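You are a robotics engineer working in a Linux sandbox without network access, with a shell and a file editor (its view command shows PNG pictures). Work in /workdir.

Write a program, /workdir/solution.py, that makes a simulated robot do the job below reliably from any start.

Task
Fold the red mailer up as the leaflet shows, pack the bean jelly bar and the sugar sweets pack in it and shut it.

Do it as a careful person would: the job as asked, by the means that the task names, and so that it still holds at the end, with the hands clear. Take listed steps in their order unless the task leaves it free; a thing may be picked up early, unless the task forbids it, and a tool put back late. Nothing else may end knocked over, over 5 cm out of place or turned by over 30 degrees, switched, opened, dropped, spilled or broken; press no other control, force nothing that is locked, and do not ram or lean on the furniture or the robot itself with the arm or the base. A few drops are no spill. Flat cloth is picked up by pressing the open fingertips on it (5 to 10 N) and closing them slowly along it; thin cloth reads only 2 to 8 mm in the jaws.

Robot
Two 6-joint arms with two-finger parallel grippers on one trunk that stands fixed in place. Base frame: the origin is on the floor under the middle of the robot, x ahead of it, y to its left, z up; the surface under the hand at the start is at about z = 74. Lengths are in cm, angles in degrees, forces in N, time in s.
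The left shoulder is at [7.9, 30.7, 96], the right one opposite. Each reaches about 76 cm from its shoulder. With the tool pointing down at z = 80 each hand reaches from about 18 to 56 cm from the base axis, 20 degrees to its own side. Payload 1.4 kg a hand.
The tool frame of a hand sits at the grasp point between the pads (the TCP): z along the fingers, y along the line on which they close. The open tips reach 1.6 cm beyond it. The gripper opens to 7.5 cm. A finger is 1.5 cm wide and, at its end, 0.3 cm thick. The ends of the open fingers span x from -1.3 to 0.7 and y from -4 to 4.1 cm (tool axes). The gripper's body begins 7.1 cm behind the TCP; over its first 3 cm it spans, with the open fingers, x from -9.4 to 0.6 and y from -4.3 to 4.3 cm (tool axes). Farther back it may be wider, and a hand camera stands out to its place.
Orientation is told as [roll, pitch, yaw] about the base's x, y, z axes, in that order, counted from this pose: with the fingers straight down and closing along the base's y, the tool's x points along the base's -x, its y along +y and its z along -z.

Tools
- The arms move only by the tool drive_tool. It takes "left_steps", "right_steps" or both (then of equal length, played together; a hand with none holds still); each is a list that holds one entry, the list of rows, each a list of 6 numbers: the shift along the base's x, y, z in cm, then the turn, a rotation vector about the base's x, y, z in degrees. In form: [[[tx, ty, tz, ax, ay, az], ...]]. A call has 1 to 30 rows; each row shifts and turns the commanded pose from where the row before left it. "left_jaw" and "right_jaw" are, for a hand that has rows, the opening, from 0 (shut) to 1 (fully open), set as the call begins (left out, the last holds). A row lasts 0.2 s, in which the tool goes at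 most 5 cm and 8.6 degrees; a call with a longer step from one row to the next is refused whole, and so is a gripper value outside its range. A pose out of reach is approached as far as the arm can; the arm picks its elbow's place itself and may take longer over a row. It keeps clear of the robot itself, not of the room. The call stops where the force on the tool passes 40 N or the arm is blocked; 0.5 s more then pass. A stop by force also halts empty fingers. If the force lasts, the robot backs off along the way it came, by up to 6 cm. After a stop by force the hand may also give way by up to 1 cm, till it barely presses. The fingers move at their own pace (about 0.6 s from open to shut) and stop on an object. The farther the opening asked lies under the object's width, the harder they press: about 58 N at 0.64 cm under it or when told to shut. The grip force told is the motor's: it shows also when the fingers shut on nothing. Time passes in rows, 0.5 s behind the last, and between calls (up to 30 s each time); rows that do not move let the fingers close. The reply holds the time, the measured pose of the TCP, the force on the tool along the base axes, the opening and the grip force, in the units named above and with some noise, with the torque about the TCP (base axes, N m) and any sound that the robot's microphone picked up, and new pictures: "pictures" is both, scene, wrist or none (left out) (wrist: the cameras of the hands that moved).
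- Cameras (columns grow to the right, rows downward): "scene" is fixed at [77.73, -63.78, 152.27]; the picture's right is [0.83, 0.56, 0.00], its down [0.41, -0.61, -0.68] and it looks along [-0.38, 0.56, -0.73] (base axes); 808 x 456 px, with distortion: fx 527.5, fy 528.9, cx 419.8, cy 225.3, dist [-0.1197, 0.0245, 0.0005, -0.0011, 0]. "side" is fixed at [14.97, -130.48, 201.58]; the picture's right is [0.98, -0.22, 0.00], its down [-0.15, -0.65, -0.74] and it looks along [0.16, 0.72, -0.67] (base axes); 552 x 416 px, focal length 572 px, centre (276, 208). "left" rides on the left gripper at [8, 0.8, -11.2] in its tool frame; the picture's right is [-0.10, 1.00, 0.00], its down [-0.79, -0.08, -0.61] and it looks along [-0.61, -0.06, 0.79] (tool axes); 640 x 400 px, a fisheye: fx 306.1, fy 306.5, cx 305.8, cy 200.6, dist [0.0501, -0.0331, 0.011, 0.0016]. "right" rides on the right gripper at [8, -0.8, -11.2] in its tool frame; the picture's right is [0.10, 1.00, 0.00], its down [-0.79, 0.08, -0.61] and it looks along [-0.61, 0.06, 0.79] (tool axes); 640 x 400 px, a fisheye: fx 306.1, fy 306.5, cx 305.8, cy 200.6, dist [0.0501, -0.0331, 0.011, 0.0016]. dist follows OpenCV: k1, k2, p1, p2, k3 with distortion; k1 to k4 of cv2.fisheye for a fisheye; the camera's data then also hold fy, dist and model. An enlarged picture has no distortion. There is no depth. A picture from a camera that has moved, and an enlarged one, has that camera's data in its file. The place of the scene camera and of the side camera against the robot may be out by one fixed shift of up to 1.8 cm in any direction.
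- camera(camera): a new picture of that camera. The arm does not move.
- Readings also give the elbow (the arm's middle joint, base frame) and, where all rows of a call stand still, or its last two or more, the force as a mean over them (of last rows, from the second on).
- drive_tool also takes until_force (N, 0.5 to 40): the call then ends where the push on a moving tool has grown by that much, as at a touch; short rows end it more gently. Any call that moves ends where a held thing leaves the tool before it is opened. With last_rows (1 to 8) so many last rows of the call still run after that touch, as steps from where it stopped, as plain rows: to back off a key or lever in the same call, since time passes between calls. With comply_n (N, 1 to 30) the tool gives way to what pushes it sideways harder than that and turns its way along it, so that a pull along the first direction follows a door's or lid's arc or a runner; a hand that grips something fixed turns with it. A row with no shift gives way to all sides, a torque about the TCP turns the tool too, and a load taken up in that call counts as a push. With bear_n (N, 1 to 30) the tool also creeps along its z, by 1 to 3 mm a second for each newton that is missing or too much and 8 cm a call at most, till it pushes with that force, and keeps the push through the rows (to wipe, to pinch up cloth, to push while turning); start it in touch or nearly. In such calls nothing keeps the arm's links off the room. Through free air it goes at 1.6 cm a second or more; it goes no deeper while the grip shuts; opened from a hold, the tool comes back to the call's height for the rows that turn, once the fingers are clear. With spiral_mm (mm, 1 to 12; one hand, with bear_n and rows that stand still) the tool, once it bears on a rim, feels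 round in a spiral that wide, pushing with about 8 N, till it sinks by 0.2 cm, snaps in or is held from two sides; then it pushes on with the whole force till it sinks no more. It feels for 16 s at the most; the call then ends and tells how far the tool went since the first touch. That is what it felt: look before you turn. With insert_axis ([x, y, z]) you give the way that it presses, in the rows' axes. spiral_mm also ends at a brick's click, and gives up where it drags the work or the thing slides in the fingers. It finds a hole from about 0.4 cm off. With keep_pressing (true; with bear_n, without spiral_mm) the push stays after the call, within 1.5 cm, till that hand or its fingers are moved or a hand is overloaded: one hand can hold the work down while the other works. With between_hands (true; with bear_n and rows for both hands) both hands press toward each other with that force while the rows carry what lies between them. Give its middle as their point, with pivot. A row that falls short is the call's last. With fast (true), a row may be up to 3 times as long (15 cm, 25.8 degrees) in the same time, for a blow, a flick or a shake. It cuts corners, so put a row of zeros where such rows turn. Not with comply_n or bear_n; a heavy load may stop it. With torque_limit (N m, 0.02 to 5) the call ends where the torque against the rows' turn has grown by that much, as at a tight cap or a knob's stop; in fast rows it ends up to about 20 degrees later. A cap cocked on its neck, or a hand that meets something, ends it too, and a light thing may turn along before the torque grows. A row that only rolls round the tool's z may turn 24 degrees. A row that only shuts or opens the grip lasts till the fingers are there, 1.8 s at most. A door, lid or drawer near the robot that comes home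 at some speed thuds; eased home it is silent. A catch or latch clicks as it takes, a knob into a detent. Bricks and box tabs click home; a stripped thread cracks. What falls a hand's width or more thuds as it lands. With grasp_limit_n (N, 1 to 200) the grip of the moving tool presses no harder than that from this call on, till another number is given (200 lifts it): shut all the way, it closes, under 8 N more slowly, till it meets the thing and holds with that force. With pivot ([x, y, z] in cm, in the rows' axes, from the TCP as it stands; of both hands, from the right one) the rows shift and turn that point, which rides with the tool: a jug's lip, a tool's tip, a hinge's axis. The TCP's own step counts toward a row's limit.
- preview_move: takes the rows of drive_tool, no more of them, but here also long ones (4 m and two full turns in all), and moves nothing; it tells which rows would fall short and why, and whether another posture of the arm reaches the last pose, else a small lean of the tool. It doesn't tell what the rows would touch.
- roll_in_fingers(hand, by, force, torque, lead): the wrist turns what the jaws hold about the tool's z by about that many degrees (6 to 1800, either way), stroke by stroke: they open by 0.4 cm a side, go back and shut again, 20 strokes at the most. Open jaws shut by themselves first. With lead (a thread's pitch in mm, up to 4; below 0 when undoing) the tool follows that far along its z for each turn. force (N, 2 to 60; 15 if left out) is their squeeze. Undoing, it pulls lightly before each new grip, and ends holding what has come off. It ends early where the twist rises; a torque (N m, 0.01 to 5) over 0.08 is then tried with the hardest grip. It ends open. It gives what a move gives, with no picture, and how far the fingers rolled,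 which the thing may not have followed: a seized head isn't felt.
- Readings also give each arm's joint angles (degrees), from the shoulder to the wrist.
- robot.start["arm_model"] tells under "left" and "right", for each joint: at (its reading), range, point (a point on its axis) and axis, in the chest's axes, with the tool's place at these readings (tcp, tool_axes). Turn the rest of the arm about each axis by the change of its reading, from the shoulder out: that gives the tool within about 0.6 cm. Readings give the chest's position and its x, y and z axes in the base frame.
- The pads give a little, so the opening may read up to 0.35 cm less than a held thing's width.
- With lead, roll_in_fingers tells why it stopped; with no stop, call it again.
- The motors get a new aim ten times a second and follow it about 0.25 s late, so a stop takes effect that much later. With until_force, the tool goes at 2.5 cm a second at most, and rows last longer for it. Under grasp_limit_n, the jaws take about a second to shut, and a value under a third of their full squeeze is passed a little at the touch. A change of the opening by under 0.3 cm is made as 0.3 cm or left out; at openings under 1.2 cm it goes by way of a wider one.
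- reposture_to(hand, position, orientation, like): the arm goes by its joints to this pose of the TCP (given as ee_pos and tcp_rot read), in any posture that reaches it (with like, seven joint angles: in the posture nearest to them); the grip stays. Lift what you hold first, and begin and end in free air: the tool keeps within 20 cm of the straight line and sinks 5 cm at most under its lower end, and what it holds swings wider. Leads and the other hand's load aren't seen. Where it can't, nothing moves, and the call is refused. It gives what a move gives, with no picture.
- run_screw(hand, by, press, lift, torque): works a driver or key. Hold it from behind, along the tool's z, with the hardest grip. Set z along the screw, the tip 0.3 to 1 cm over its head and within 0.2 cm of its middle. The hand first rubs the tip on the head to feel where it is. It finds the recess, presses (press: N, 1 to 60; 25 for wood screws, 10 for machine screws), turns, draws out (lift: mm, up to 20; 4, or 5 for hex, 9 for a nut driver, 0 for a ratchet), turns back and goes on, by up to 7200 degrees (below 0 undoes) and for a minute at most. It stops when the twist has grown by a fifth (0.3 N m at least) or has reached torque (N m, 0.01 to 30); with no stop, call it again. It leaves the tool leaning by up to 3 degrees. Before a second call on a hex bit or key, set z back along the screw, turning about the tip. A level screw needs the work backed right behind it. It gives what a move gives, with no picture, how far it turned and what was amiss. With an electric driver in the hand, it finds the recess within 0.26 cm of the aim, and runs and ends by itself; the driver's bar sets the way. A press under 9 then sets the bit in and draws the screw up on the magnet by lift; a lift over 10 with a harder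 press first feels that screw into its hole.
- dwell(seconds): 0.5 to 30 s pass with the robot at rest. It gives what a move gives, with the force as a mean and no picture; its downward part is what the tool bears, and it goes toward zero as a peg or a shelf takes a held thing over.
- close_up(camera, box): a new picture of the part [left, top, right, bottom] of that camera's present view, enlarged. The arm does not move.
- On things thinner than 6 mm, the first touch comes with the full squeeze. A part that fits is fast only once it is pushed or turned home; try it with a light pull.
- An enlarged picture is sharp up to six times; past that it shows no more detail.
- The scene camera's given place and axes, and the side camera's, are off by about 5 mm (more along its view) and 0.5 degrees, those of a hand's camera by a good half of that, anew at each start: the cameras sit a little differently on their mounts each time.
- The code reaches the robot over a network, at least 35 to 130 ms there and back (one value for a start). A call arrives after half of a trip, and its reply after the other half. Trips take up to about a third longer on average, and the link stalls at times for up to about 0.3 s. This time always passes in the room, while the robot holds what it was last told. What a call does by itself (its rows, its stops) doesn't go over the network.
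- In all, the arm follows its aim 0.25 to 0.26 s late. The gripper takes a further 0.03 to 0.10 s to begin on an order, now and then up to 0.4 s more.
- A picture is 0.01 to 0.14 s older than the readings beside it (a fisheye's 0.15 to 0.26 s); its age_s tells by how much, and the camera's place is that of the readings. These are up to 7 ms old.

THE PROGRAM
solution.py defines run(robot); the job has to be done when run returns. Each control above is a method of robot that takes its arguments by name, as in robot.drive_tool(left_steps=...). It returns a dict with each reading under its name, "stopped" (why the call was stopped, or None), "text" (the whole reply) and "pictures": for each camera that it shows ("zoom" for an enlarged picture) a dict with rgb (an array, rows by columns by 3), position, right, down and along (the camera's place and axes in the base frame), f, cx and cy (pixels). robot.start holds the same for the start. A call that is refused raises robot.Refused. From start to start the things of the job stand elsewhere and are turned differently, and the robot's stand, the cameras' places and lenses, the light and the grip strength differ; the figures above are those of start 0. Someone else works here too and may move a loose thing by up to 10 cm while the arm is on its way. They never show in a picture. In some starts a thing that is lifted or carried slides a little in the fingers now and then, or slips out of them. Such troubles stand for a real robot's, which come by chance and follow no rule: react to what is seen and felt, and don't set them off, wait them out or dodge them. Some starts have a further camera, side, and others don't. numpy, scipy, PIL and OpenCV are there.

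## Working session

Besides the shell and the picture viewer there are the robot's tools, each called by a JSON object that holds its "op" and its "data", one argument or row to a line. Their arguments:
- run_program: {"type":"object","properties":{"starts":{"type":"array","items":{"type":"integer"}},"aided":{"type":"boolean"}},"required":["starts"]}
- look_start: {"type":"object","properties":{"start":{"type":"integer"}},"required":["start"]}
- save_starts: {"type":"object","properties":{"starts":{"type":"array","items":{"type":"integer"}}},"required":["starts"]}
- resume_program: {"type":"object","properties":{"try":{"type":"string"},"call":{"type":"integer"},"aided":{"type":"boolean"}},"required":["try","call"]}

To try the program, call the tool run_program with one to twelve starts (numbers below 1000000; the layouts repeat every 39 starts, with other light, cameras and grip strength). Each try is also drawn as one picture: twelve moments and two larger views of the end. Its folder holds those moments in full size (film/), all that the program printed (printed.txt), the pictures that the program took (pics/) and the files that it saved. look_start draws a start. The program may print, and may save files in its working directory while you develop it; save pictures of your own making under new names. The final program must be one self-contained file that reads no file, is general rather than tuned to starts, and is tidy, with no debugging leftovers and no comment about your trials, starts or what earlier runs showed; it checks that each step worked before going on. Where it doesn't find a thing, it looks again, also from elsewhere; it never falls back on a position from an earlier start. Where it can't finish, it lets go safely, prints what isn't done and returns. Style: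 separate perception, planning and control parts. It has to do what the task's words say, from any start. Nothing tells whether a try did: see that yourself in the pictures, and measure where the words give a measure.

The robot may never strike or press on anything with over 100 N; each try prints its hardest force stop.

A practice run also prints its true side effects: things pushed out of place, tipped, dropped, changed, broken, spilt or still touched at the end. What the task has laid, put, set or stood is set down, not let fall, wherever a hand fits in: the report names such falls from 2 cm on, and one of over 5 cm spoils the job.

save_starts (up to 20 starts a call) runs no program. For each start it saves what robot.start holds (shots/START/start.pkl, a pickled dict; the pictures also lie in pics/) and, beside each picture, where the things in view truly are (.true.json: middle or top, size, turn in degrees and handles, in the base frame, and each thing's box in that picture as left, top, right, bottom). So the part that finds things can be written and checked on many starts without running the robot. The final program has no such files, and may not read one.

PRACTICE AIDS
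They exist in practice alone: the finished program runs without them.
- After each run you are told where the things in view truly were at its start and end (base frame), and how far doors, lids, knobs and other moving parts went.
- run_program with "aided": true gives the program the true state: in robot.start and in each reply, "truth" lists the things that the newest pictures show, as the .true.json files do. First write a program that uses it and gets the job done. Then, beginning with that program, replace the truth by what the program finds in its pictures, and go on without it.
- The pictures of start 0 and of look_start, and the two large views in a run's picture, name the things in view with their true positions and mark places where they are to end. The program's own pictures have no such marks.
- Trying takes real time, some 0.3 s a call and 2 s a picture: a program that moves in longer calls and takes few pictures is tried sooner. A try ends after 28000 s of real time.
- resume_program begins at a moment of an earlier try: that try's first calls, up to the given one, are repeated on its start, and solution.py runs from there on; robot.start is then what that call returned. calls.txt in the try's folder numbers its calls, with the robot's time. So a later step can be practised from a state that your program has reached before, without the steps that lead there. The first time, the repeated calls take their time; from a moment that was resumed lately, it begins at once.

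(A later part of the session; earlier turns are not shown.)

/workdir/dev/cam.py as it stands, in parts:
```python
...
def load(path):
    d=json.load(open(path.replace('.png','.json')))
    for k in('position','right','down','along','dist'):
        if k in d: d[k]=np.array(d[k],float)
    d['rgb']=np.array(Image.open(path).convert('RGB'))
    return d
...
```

```bash
cd /workdir; cat dev/t_flat.py dev/t_motion.py dev/mk.sh dev/lib.py dev/mont.py; cat dev/e8.py
```

```text
# dev-only: quick fit of a camera against the known (aided) mailer state
def redness(rgb):
    f = cv2.GaussianBlur(rgb.astype(np.float32), (0, 0), 0.7)
    return (f[..., 0] - f[..., 1]) / (f[..., 0] + f[..., 1] + 12.0)

def sample(img, uv):
    sh = uv.shape[:-1]
    uv = uv.reshape(-1, uv.shape[-2], 2).astype(np.float32) if uv.ndim > 2 else uv[None].astype(np.float32)
    return cv2.remap(img, uv[..., 0], uv[..., 1], cv2.INTER_LINEAR, borderMode=cv2.BORDER_REPLICATE).reshape(sh + img.shape[2:])

def edge_samples(step=0.7):
    out = []
    for n, p in PANELS.items():
        for a, b in zip(p.outline, np.roll(p.outline, -1, 0)):
            L = np.linalg.norm(b - a); k = max(1, int(round(L / step))); t = (b - a) / L
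            for i in range(k):
                q = a + (b - a) * (i + .5) / k; nn = vec(t[1], -t[0])
                o = q + 0.6 * nn
                if any(cv2.pointPolygonTest(pp.outline.astype(np.float32), (float(o[0]), float(o[1])), False) >= 0 for pp in PANELS.values()): continue
                out.append((n, q, nn))
    return out
ES = edge_samples()

def fit_camera(pic, pose, angles={}):
    """Corrected camera pose, given the true mailer pose."""
    F = panel_frames(pose, angles)
    P = np.array([apply(F[n], [q[0], q[1], CARD * 0.6]) for n, q, _ in ES])
    Q = np.array([apply(F[n], [q[0] + 0.1 * nn[0], q[1] + 0.1 * nn[1], CARD * 0.6]) for n, q, nn in ES])
    red = redness(pic.rgb); lum = pic.rgb.astype(np.float32).mean(2)
    x = np.zeros(6); sig = vec(4, 4, 4, 1.0, 1.0, 1.0)
    def cam(x): return pic.pose @ frame(rotvec(x[:3]), x[3:])
    for reach in (45, 35, 25, 18, 12, 8, 5, 4, 3, 3):
        u = pic.project(P, cam(x)); n = pic.project(Q, cam(x)) - u; n /= np.linalg.norm(n, axis=1)[:, None]
        s = np.arange(-reach - 3, reach + 3.01, 0.5)
        uv = u[:, None] + s[None, :, None] * n[:, None]
        r = sample(red, uv); l = sample(lum, uv)
        g = (r[:, :-12] - r[:, 12:]) * (r[:, :-12] > 0.3) * (r[:, 12:] < 0.25) * (l[:, 12:] > 0.9 * l[:, :-12])
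        fine = r[:, 5:-7] - r[:, 7:-5]
        sc = fine * (g > 0.2) * np.exp(-0.5 * (s[6:-6] / reach) ** 2)
        k = sc.argmax(1); d = s[6:-6][k]
        ok = (sc.max(1) > 0.02) & (u > 4).all(1) & (u < [pic.width - 5, pic.height - 5]).all(1)
        J = np.stack([((pic.project(P, cam(x + 1e-3 * e)) - u) * n).sum(1) / 1e-3 for e in np.eye(6)], 1)
        dx = np.zeros(6)
        for it in range(8):
            e = d - J @ dx
            w = ok / (1 + (e / max(0.8, reach / 4)) ** 2) ** 2 / max(1.0, reach / 3) ** 2
            dx = np.linalg.solve(J.T @ (J * w[:, None]) + np.diag(1 / sig ** 2), J.T @ (w * d) - x / sig ** 2)
        x = x + dx
    good = ok & (np.abs(d - J @ dx) < 1.5)
    return cam(x), int(good.sum()), float(np.sqrt(np.mean((d - J @ dx)[good] ** 2))) if good.any() else 9

def draw(pic, pose, angles, cam=None, scale=2):
    im = cv2.resize(pic.rgb, None, fx=scale, fy=scale, interpolation=cv2.INTER_CUBIC)
    F = panel_frames(pose, angles)
    for n, p in PANELS.items():
        pts = np.concatenate([np.linspace(a, b, 8) for a, b in zip(p.outline, np.roll(p.outline, -1, 0))])
        u = pic.project(apply(F[n], np.column_stack([pts, np.full(len(pts), CARD / 2)])), cam)
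        cv2.polylines(im, [np.round(((u + .5) * scale - .5) * 16).astype(np.int32)], True, (0, 255, 255), 1, cv2.LINE_AA, 4)
    return im
# dev-only motion layer for experiments
import pickle
LOG = open('log.txt', 'a')
def log(*a):
    print(*[np.round(x, 2).tolist() if isinstance(x, np.ndarray) else (round(x, 2) if isinstance(x, float) else x) for x in a], file=LOG, flush=True)

class Rig:
    def __init__(self, robot):
        self.robot = robot; self.last = robot.start; self.n = 0
        self.cmd = {s: read_pose(self.last, s) for s in SIDES}
        self.fix = {s: np.eye(4) for s in SIDES}   # true = fix @ read
        self.T = {}; self.note(self.last); self.shots = []
    def note(self, r):
        for t in r.get('truth', []) or []: self.T[t['name']] = t
    def read(self, s): return read_pose(self.last, s)
    def pose(self, s): return self.fix[s] @ self.read(s)
    def aim(self, s): return self.fix[s] @ self.cmd[s]
    def force(self, s): return np.array(self.last.get(s + '_mean force', self.last[s + '_ft_force']))
    def path(self, goals, step=2.0, turn=7.0, joint=False, jaw={}, raw=False, hold=0, **kw):
        """goals: side -> list of true poses (all lists of equal length)."""
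        goals = {s: [g if raw else inverse(self.fix[s]) @ g for g in (G if isinstance(G, list) else [G])] for s, G in goals.items()}
        seq = {s: [self.cmd[s]] for s in goals}
        for k in range(len(next(iter(goals.values())))):
            A = {s: seq[s][-1] for s in goals}
            def at(s, u):
                if not joint: return blend(A[s], goals[s][k], u)
                return forward(s, backward(s, A[s])[0] * (1 - u) + u * backward(s, goals[s][k])[0])[0]
            need = 1
            for s in goals:
                P = [at(s, u) for u in np.linspace(0, 1, 9)]
                for a, b in zip(P, P[1:]):
                    need = max(need, 8 * np.linalg.norm(b[:3, 3] - a[:3, 3]) / step, 8 * np.linalg.norm(turn_of(b[:3, :3] @ a[:3, :3].T)) / turn)
            n = int(np.ceil(need - 1e-6))
            for s in goals: seq[s] += [at(s, (i + 1) / n) for i in range(n)]
        for s in goals:
            seq[s] += [seq[s][-1]] * hold
            worst = min(backward(s, p)[1] for p in seq[s][1:])
            if worst < 0: log('  !! out of reach', s, worst, min((backward(s, p) for p in seq[s][1:]), key=lambda v: v[1])[0])
        total = len(next(iter(seq.values()))) - 1
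        pics = kw.pop('pictures', None)
        for i in range(0, total, 30):
            args = dict(kw)
            for s in goals:
                S = seq[s][i:i + 31]
                args[s + '_steps'] = [[[float(v) for v in np.r_[b[:3, 3] - a[:3, 3], turn_of(b[:3, :3] @ a[:3, :3].T)]] for a, b in zip(S, S[1:])]]
                if s in jaw: args[s + '_jaw'] = jaw[s]
                self.cmd[s] = S[-1]
            if pics and i + 30 >= total: args['pictures'] = pics
            self.last = r = self.robot.drive_tool(**args); self.n += 1; self.note(r)
            if r['stopped']:
                log('  stopped:', r['stopped'])
                for s in goals: self.cmd[s] = self.read(s)
                return r
        return r
    def jaws(self, **j):
        return self.path({s: [self.cmd[s]] for s in j}, raw=True, jaw=j, hold=2)
    def shot(self, name):
        r = self.robot.camera(camera=name); self.note(r); self.n += 1
        return r['pictures'][name]
    def zoom(self, centre, size, cam='scene'):
        pic = Picture(self.robot.start['pictures'][cam]) if not hasattr(self, 'scene') else self.scene
        u = pic.project(centre); w = size * pic.focal[0] / np.linalg.norm(pic.pose[:3, 3] - centre)
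        b = [u[0] - w / 2, u[1] - w * .28, u[0] + w / 2, u[1] + w * .28]
        r = self.robot.close_up(camera=cam, box=[int(max(0, b[0])), int(max(0, b[1])), int(min(pic.width, b[2])), int(min(pic.height, b[3]))]); self.note(r); self.n += 1
        return r['pictures']['zoom']
    def mailer(self):
        m = self.T['red mailer']; return flat_pose(*m['centre'][:2], 74.0, m['yaw'])
    def angles(self):
        out = {}
        for n, t in self.T.items():
            if 'now' in t:
                w = n.split()[2:]; tag = {'left': 'L', 'right': 'R'}.get(w[0], ''); w = ' '.join(w[1:] if tag else w)
                out[{'inner wall': 'inner', 'front ear': 'front_ear', 'back ear': 'back_ear', 'wall top': 'rim', 'outer wall': 'outer', 'front wall': 'front', 'back wall': 'back', 'lid': 'lid', 'lid wing': 'wing', 'tuck flap': 'tuck'}[w] + tag] = t['now']
        return out
    def state(self, tag):
        m = self.T['red mailer']
        log(f"[{self.n}] {tag} t={self.last['t']}", m['centre'], m['yaw'], 'tilt', m['tilt'], {k: v for k, v in self.angles().items() if abs(v) > 0.5})

def down(p, yaw=0, lean=0, lean_dir=0):
    """fingers lean towards lean_dir; yaw 0 = camera towards -x"""
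    return frame(rotvec(-lean * vec(-sind(lean_dir), cosd(lean_dir), 0)) @ rotvec(EZ * yaw) @ TOOL_DOWN, p)

def tip_pose(R, p, local=(0, 0, 1.6)):
    return frame(R, np.asarray(p, float) - R @ np.asarray(local, float))
def tip(T, local=(0, 0, 1.6)): return apply(T, local)
def lowest(T, gap=0.0):
    pts = apply(T, [[x, y * (gap / 2 + .3), 1.6] for x in (-.55, .6) for y in (-1, 1)]); return pts[pts[:, 2].argmin()]

def localize(g, s, M, angles={}):
    g.robot.dwell(seconds=0.5); g.n += 1
    pic = Picture(g.shot(s)); C, n, e = fit_camera(pic, M, angles)
    g.fix[s] = C @ inverse(pic.pose)
    log(' localize', s, n, e, g.pose(s)[:3, 3] - g.read(s)[:3, 3], turn_of(g.fix[s][:3, :3]))

def settle(g, s, G, n=2, **kw):
    """move, then correct what the readings are still off"""
    g.path({s: G}, hold=1, **kw)
    for _ in range(n):
        err = G[:3, 3] - g.pose(s)[:3, 3]
        if np.linalg.norm(err) < 0.1: break
        A = g.aim(s); A[:3, 3] += err; g.path({s: A}, hold=1)
def shift(T, d): return frame(T[:3, :3], T[:3, 3] + np.asarray(d, float))

def loaded(g, s, G, F, point=TIP):
    q = backward(s, inverse(g.fix[s]) @ G)[0]
    return g.fix[s] @ forward(s, q + joint_lead(s, q, np.asarray(F, float), point))[0]
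def pushing(g, s):
    q = backward(s, g.read(s))[0]; e = np.radians(backward(s, g.cmd[s])[0] - q); J = jacobian(s, q); J[:3] /= 100
    w = 1 / vec(.3, .8, .6, .08, .08, .08)
    return np.linalg.lstsq(J[:3].T * w[:, None], JOINT_STIFFNESS * e * w, rcond=None)[0]
#!/bin/bash
# usage: mk.sh exp.py  (experiment build)
cd /workdir/dev; cat a_base.py b_kin.py c_model.py t_flat.py t_motion.py "$@" > ../solution.py; python3 -m py_compile ../solution.py
import glob,json,pickle,sys
sys.path.insert(0,'/workdir/dev')
import cam
from PIL import Image
for _f in ['a_base','b_kin','c_model','t_flat']: exec(compile(open(f'/workdir/dev/{_f}.py').read(),_f,'exec'))
def truth_of(s):
    T={}
    for f in glob.glob(f'/workdir/shots/{s}/pics/*.true.json'):
        for t in json.load(open(f))['things']: T[t['name']]=t
    return T
import sys,glob
from PIL import Image,ImageDraw
# mont.py run pattern cols width [from to]
R=sys.argv[1]
if R=='last': R=sorted(glob.glob('/workdir/runs/*'))[-1]
fs=sorted(glob.glob(f'{R}/{sys.argv[2]}'));c=int(sys.argv[3]);w=int(sys.argv[4])
if len(sys.argv)>5: fs=fs[int(sys.argv[5]):int(sys.argv[6])]
ims=[Image.open(f).convert('RGB') for f in fs];h=max(int(i.height*w/i.width) for i in ims)
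M=Image.new('RGB',(c*w,h*((len(ims)+c-1)//c)))
for k,(f,i) in enumerate(zip(fs,ims)):
    i=i.resize((w,int(i.height*w/i.width)),Image.LANCZOS);d=ImageDraw.Draw(i);n=f.split('/')[-1][:-4];d.rectangle((0,0,7*len(n)+4,13),fill='black');d.text((2,1),n,fill='yellow');M.paste(i,((k%c)*w,(k//c)*h))
M.save('/workdir/tmp/a.png')
def run(robot):
    g = Rig(robot); M = g.mailer(); X, Y = M[:3, 0], M[:3, 1]; Mi = inverse(M)
    RL = tool_axes(unit(-EZ + 0.6 * X + 0.1 * Y), -Y)
    H = tip_pose(RL, apply(M, [3, 5.5, CARD]))
    g.path({'left': shift(H, [0, 0, 9]), 'right': down(apply(M, [14, -14, 16]))}, joint=True, step=4, jaw={'left': 0, 'right': 1})
    localize(g, 'left', M)
    settle(g, 'left', shift(H, [0, 0, 0.6]))
    g.path({'left': [H, loaded(g, 'left', H, -28 * EZ - 2 * Y)]}, step=.7, hold=3)
    log(g.force('left'), pushing(g, 'left'), apply(Mi, tip(g.pose('left'))))
    s = 'right'
    def Rof(lean): return tool_axes(-cosd(lean) * EZ + sind(lean) * Y, X)
    loc = vec(0, -np.sign(Rof(0)[:, 1] @ Y) * 3.75, 1.6)
    def rep(tag):
        g.zoom(apply(M, [0, -5, 3]), 40); g.state(tag); log('      ', apply(Mi, tip(g.pose(s), loc)), g.force(s) @ M[:3, :3], pushing(g, s) @ M[:3, :3])
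    def at(y, z, lean=10): return tip_pose(Rof(lean), apply(M, [5, y, z]), loc)
    def arc(a, r, lean=10): return at(-HALF_DEPTH - r * cosd(a), r * sind(a), lean)
    def edge(a, N, T): return loaded(g, s, arc(a, 6.3), N * (cosd(a) * Y - sind(a) * EZ) + T * (sind(a) * Y + cosd(a) * EZ), loc)
    g.path({s: at(-14, 9)}, joint=True, step=4)
    localize(g, s, M)
    settle(g, s, at(-13.7, .6))
    g.path({s: [at(-13.7, 0), loaded(g, s, at(-13.7, 0), -5 * EZ, loc), edge(0, 10, -5)]}, step=.5, hold=2); rep('push')
    for a, N, T in ((0, 10, 1), (3, 10, 3), (10, 9, 3), (20, 7, 3), (35, 5, 3), (50, 4, 3), (65, 3, 3)):
        g.path({s: [edge(a, N, T)]}, step=.3, hold=2); rep(f'{a}')
    g.path({s: [at(-11, 4.5), at(-13.5, 3.0)]}, step=1, hold=2); rep('free')
    robot.dwell(seconds=10); rep('later')
    for a, lean in ((90, 15), (110, 30), (130, 45)):
        def face(b): return loaded(g, s, arc(b, 4.5, min(lean, max(10, b - 80))), 3 * (sind(b) * Y + cosd(b) * EZ), loc)
        g.path({s: [at(-13.5, 1.0)] + [face(b) for b in range(30, a + 1, 10)]}, step=.7, hold=2); rep(f'to {a}')
        if a == 110: robot.dwell(seconds=10); rep('held')
        g.path({s: [arc(b, 4.5, min(lean, max(10, b - 80))) for b in range(a, 50, -10)] + [at(-12.5, 3)]}, step=1, hold=2); rep('free')
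        robot.dwell(seconds=10); rep('later')
    robot.dwell(seconds=30); rep('later')
```

View /workdir/start0/pics/000_scene.png

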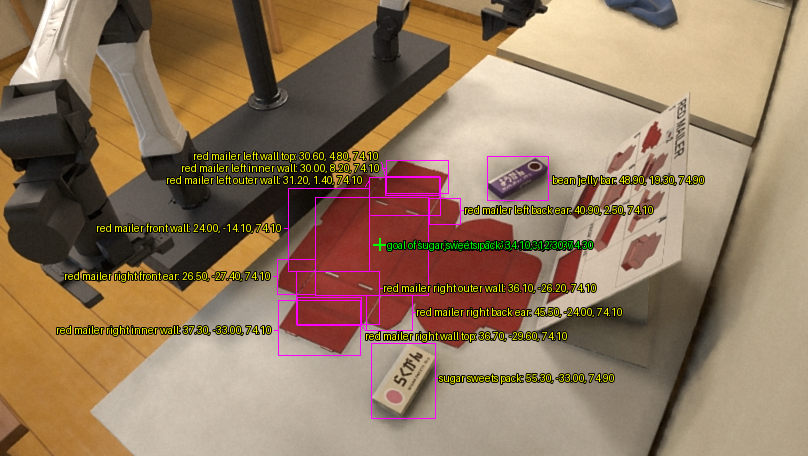

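```bash
cd /workdir; ls runs/012_start12 runs/012_start12/pics | head -60; cat runs/012_start12/log.txt; cat dev/e7.py; python3 - <<'E'
import json
d=json.load(open('/workdir/shots/12/pics/000_scene.true.json'))
for t in d['things']: print(t)
E
```

```text
runs/012_start12:
calls.txt
film
film.png
log.txt
pics
printed.txt
solution.py

runs/012_start12/pics:
000_left.json
000_left.png
000_right.json
000_right.png
000_scene.json
000_scene.png
000_side.json
000_side.png
003_left.json
003_left.png
011_right.json
011_right.png
017_zoom.json
017_zoom.png
019_zoom.json
019_zoom.png
022_zoom.json
022_zoom.png
024_zoom.json
024_zoom.png
027_zoom.json
027_zoom.png
030_zoom.json
030_zoom.png
032_zoom.json
032_zoom.png
035_zoom.json
035_zoom.png
038_zoom.json
038_zoom.png
041_zoom.json
041_zoom.png
043_zoom.json
043_zoom.png
046_zoom.json
046_zoom.png
050_zoom.json
050_zoom.png
053_zoom.json
053_zoom.png
056_zoom.json
056_zoom.png
059_zoom.json
059_zoom.png
 localize left 116 0.4 [0.31, 1.31, -0.99] [1.85, 3.76, -0.97]
[-0.64, -0.15, 20.39] [-0.07, -0.04, -21.79] [0.1, 2.64, -0.71]
 localize right 69 0.37 [0.44, -0.38, -0.3] [-0.56, -1.26, 3.52]
[13] push t=23.8 [44.3, -0.7, 74.1] -84.0 tilt 0 {}
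       [5.49, -12.02, 0.06] [1.89, -10.2, 0.66] [0.07, 8.71, -0.94]
[15] 20 t=26.8 [44.3, -0.7, 74.1] -84.0 tilt 0 {}
       [3.98, -6.84, 3.36] [-0.34, -0.65, -1.59] [-0.03, -0.35, 1.6]
[17] 60 t=29.7 [44.3, -0.7, 74.1] -84.0 tilt 0 {}
       [4.72, -6.37, 6.13] [1.4, -2.59, -0.15] [0.15, 0.15, -1.21]
[19] free t=32.9 [44.3, -0.7, 74.1] -84.0 tilt 0 {}
       [6.33, -14.31, 1.7] [-1.44, 2.36, -1.06] [-0.83, -0.44, 1.83]
[20] later t=32.9 [44.3, -0.7, 74.1] -84.0 tilt 0 {}
       [6.33, -14.31, 1.7] [-1.44, 2.36, -1.06] [-0.83, -0.44, 1.83]
[22] to 90 t=49.0 [44.3, -0.7, 74.1] -84.0 tilt 0 {}
       [5.47, -4.99, 4.72] [-2.54, 4.05, -1.47] [-0.37, -0.02, 1.22]
[24] free t=52.7 [44.3, -0.7, 74.1] -84.0 tilt 0 {}
       [6.26, -13.94, 1.57] [-2.02, 3.63, -1.76] [-0.64, -0.19, 1.72]
[25] later t=52.7 [44.3, -0.7, 74.1] -84.0 tilt 0 {}
       [6.26, -13.94, 1.57] [-2.02, 3.63, -1.76] [-0.64, -0.19, 1.72]
[27] to 110 t=69.7 [44.3, -0.7, 74.1] -84.0 tilt 0 {}
       [5.67, -4.34, 4.22] [-2.57, 2.92, -1.72] [-0.32, -0.59, 1.67]
[28] held t=69.7 [44.3, -0.7, 74.1] -84.0 tilt 0 {}
       [5.67, -4.34, 4.22] [-2.57, 2.92, -1.72] [-0.32, -0.59, 1.67]
[30] free t=84.8 [44.3, -0.7, 74.1] -84.0 tilt 0 {}
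       [6.29, -13.86, 1.63] [-1.99, 3.36, -1.58] [-0.77, -0.24, 1.08]
[31] later t=84.8 [44.3, -0.7, 74.1] -84.0 tilt 0 {}
       [6.29, -13.86, 1.63] [-1.99, 3.36, -1.58] [-0.77, -0.24, 1.08]
[34] to 130 t=103.1 [44.3, -0.7, 74.1] -84.0 tilt 0 {}
       [5.76, -3.73, 3.43] [0.11, 0.49, 1.33] [-0.16, -0.28, 1.08]
[36] free t=107.9 [44.3, -0.7, 74.1] -84.0 tilt 0 {}
       [6.22, -13.96, 1.41] [-2.75, 3.47, -1.67] [-0.63, -0.16, 1.86]
[37] later t=107.9 [44.3, -0.7, 74.1] -84.0 tilt 0 {}
       [6.22, -13.96, 1.41] [-2.75, 3.47, -1.67] [-0.63, -0.16, 1.86]
[38] later t=107.9 [44.3, -0.7, 74.1] -84.0 tilt 0 {}
       [6.22, -13.96, 1.41] [-2.75, 3.47, -1.67] [-0.63, -0.16, 1.86]
def run(robot):
    g = Rig(robot); M = g.mailer(); X, Y = M[:3, 0], M[:3, 1]; Mi = inverse(M)
    RL = tool_axes(unit(-EZ + 0.6 * X + 0.1 * Y), -Y)
    H = tip_pose(RL, apply(M, [1, 3.5, CARD]))
    g.path({'left': shift(H, [0, 0, 7]), 'right': down(apply(M, [14, -14, 16]))}, joint=True, step=4, jaw={'left': 0, 'right': 0})
    localize(g, 'left', M)
    settle(g, 'left', shift(H, [0, 0, 0.6]))
    g.path({'left': [H, loaded(g, 'left', H, -22 * EZ)]}, step=.7, hold=3)
    log(g.force('left'), pushing(g, 'left'), apply(Mi, tip(g.pose('left'))))
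    s = 'right'
    def rep(tag):
        g.zoom(apply(M, [0, -5, 3]), 40); g.state(tag); log('      ', apply(Mi, tip(g.pose(s))), g.force(s) @ M[:3, :3], pushing(g, s) @ M[:3, :3])
    def at(y, z, lean=0): return tip_pose(tool_axes(-cosd(lean) * EZ + sind(lean) * Y, X), apply(M, [6, y, z]))
    def arc(a, r, lean=0): return at(-HALF_DEPTH - r * cosd(a) - .3, r * sind(a), lean)
    def edge(a, N, T): return loaded(g, s, arc(a, 6.3), N * (cosd(a) * Y - sind(a) * EZ) + T * (sind(a) * Y + cosd(a) * EZ))
    g.path({s: at(-14, 7)}, joint=True, step=4)
    localize(g, s, M)
    settle(g, s, at(-13.9, .6))
    g.path({s: [at(-13.9, 0), loaded(g, s, at(-13.9, 0), -3 * EZ), edge(0, 10, -2)]}, step=.5, hold=2); rep('push')
    g.path({s: [edge(0, 10, 3), edge(10, 10, 4), edge(20, 8, 4)]}, step=.4, hold=2); rep('20')
    g.path({s: [edge(30, 6, 4), edge(45, 5, 4), edge(60, 4, 4)]}, step=.4, hold=2); rep('60')
    g.path({s: [at(-12, 4), at(-14.5, 2.0)]}, step=1, hold=2); rep('free')
    robot.dwell(seconds=10); rep('later')
    for a, lean in ((90, 15), (110, 30), (130, 45)):
        def face(b): return loaded(g, s, arc(b, 4.5, min(lean, max(0, b - 80))), 3 * (sind(b) * Y + cosd(b) * EZ))
        g.path({s: [at(-14, 1.0)] + [face(b) for b in range(30, a + 1, 10)]}, step=.7, hold=2); rep(f'to {a}')
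        if a == 110: robot.dwell(seconds=10); rep('held')
        g.path({s: [arc(b, 4.5, min(lean, max(0, b - 80))) for b in range(a, 50, -10)] + [at(-14, 2)]}, step=1, hold=2); rep('free')
        robot.dwell(seconds=10); rep('later')
    robot.dwell(seconds=30); rep('later')
{'name': 'red mailer', 'centre': [43.7, -1.0, 74.1], 'size': [21.6, 13.3, 0.3], 'yaw': -86.0, 'tilt': 0, 'foot_top_z': [74.0, 74.3], 'box': [374, 197, 494, 299]}
{'name': 'bean jelly bar', 'centre': [51.2, 23.9, 74.9], 'size': [14.0, 4.5, 1.9], 'yaw': 130.0, 'tilt': 0, 'foot_top_z': [74.0, 75.9], 'box': [531, 174, 555, 233]}
{'name': 'red mailer inside', 'top': [44.1, -1.0, 74.3], 'size': [17.2, 10.6], 'yaw': -86.0}
{'name': 'sugar sweets pack', 'centre': [42.2, -33.6, 74.9], 'size': [11.0, 5.2, 1.8], 'yaw': 109.0, 'tilt': 0, 'foot_top_z': [74.0, 75.8], 'box': [264, 301, 326, 366]}
{'name': 'red mailer right front ear', 'centre': [34.9, -15.1, 74.1], 'handles': [[35.5, -17.5, 74.1]], 'moves': 'turns', 'axis': [-1.0, -0.06, 0.0], 'pivot': [34.5, -12.1, 74.1], 'now': -0.0, 'shut_open': [90.0, 0.0], 'box': [337, 236, 374, 271]}
{'name': 'red mailer left front ear', 'centre': [33.3, 11.9, 74.1], 'handles': [[33.5, 14.3, 74.1]], 'moves': 'turns', 'axis': [1.0, 0.06, 0.0], 'pivot': [33.2, 8.9, 74.1], 'now': -0.0, 'shut_open': [90.0, 0.0], 'box': [429, 171, 465, 197]}
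{'name': 'red mailer left wall top', 'centre': [42.7, 16.5, 74.1], 'moves': 'turns', 'axis': [1.0, 0.06, 0.0], 'pivot': [42.7, 16.1, 74.1], 'now': 0.0, 'shut_open': [90.0, 0.0], 'box': [470, 181, 514, 216]}
{'name': 'red mailer left inner wall', 'centre': [42.5, 19.9, 74.1], 'handles': [[42.3, 22.2, 74.1]], 'moves': 'turns', 'axis': [1.0, 0.06, 0.0], 'pivot': [42.6, 16.8, 74.1], 'now': 0.0, 'shut_open': [90.0, 0.0], 'box': [472, 168, 531, 215]}
{'name': 'red mailer left outer wall', 'centre': [42.9, 13.0, 74.1], 'moves': 'turns', 'axis': [1.0, 0.06, 0.0], 'pivot': [43.1, 9.8, 74.1], 'now': 0.0, 'shut_open': [90.0, 0.0], 'box': [450, 181, 514, 235]}
{'name': 'red mailer front wall', 'centre': [34.0, -1.6, 74.1], 'moves': 'turns', 'axis': [-0.06, 1.0, 0.0], 'pivot': [37.1, -1.4, 74.1], 'now': 0.0, 'shut_open': [90.0, 0.0], 'box': [356, 181, 448, 254]}
{'name': 'red mailer right outer wall', 'centre': [44.6, -15.0, 74.1], 'moves': 'turns', 'axis': [-1.0, -0.06, 0.0], 'pivot': [44.4, -11.8, 74.1], 'now': 0.0, 'shut_open': [90.0, 0.0], 'box': [349, 255, 419, 320]}
{'name': 'red mailer right wall top', 'centre': [44.8, -18.5, 74.1], 'moves': 'turns', 'axis': [-1.0, -0.06, 0.0], 'pivot': [44.8, -18.1, 74.1], 'now': 0.0, 'shut_open': [90.0, 0.0], 'box': [348, 275, 393, 321]}
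{'name': 'red mailer right inner wall', 'centre': [45.0, -21.9, 74.1], 'handles': [[45.2, -24.2, 74.1]], 'moves': 'turns', 'axis': [-1.0, -0.06, 0.0], 'pivot': [44.8, -18.8, 74.1], 'now': 0.0, 'shut_open': [90.0, 0.0], 'box': [324, 277, 391, 341]}
{'name': 'red mailer left back ear', 'centre': [52.6, 13.1, 74.1], 'handles': [[52.0, 15.5, 74.1]], 'moves': 'turns', 'axis': [1.0, 0.06, 0.0], 'pivot': [53.0, 10.1, 74.1], 'now': 0.0, 'shut_open': [90.0, 0.0], 'box': [494, 220, 528, 252]}
{'name': 'red mailer right back ear', 'centre': [54.2, -13.9, 74.1], 'handles': [[54.0, -16.3, 74.1]], 'moves': 'turns', 'axis': [-1.0, -0.06, 0.0], 'pivot': [54.2, -10.9, 74.1], 'now': 0.0, 'shut_open': [90.0, 0.0], 'box': [398, 299, 442, 335]}
{'name': 'red mailer back wall', 'centre': [53.5, -0.4, 74.1], 'moves': 'turns', 'axis': [0.06, -1.0, 0.0], 'pivot': [50.4, -0.6, 74.1], 'now': -0.0, 'shut_open': [90.0, 0.0], 'box': [420, 235, 516, 320]}
```

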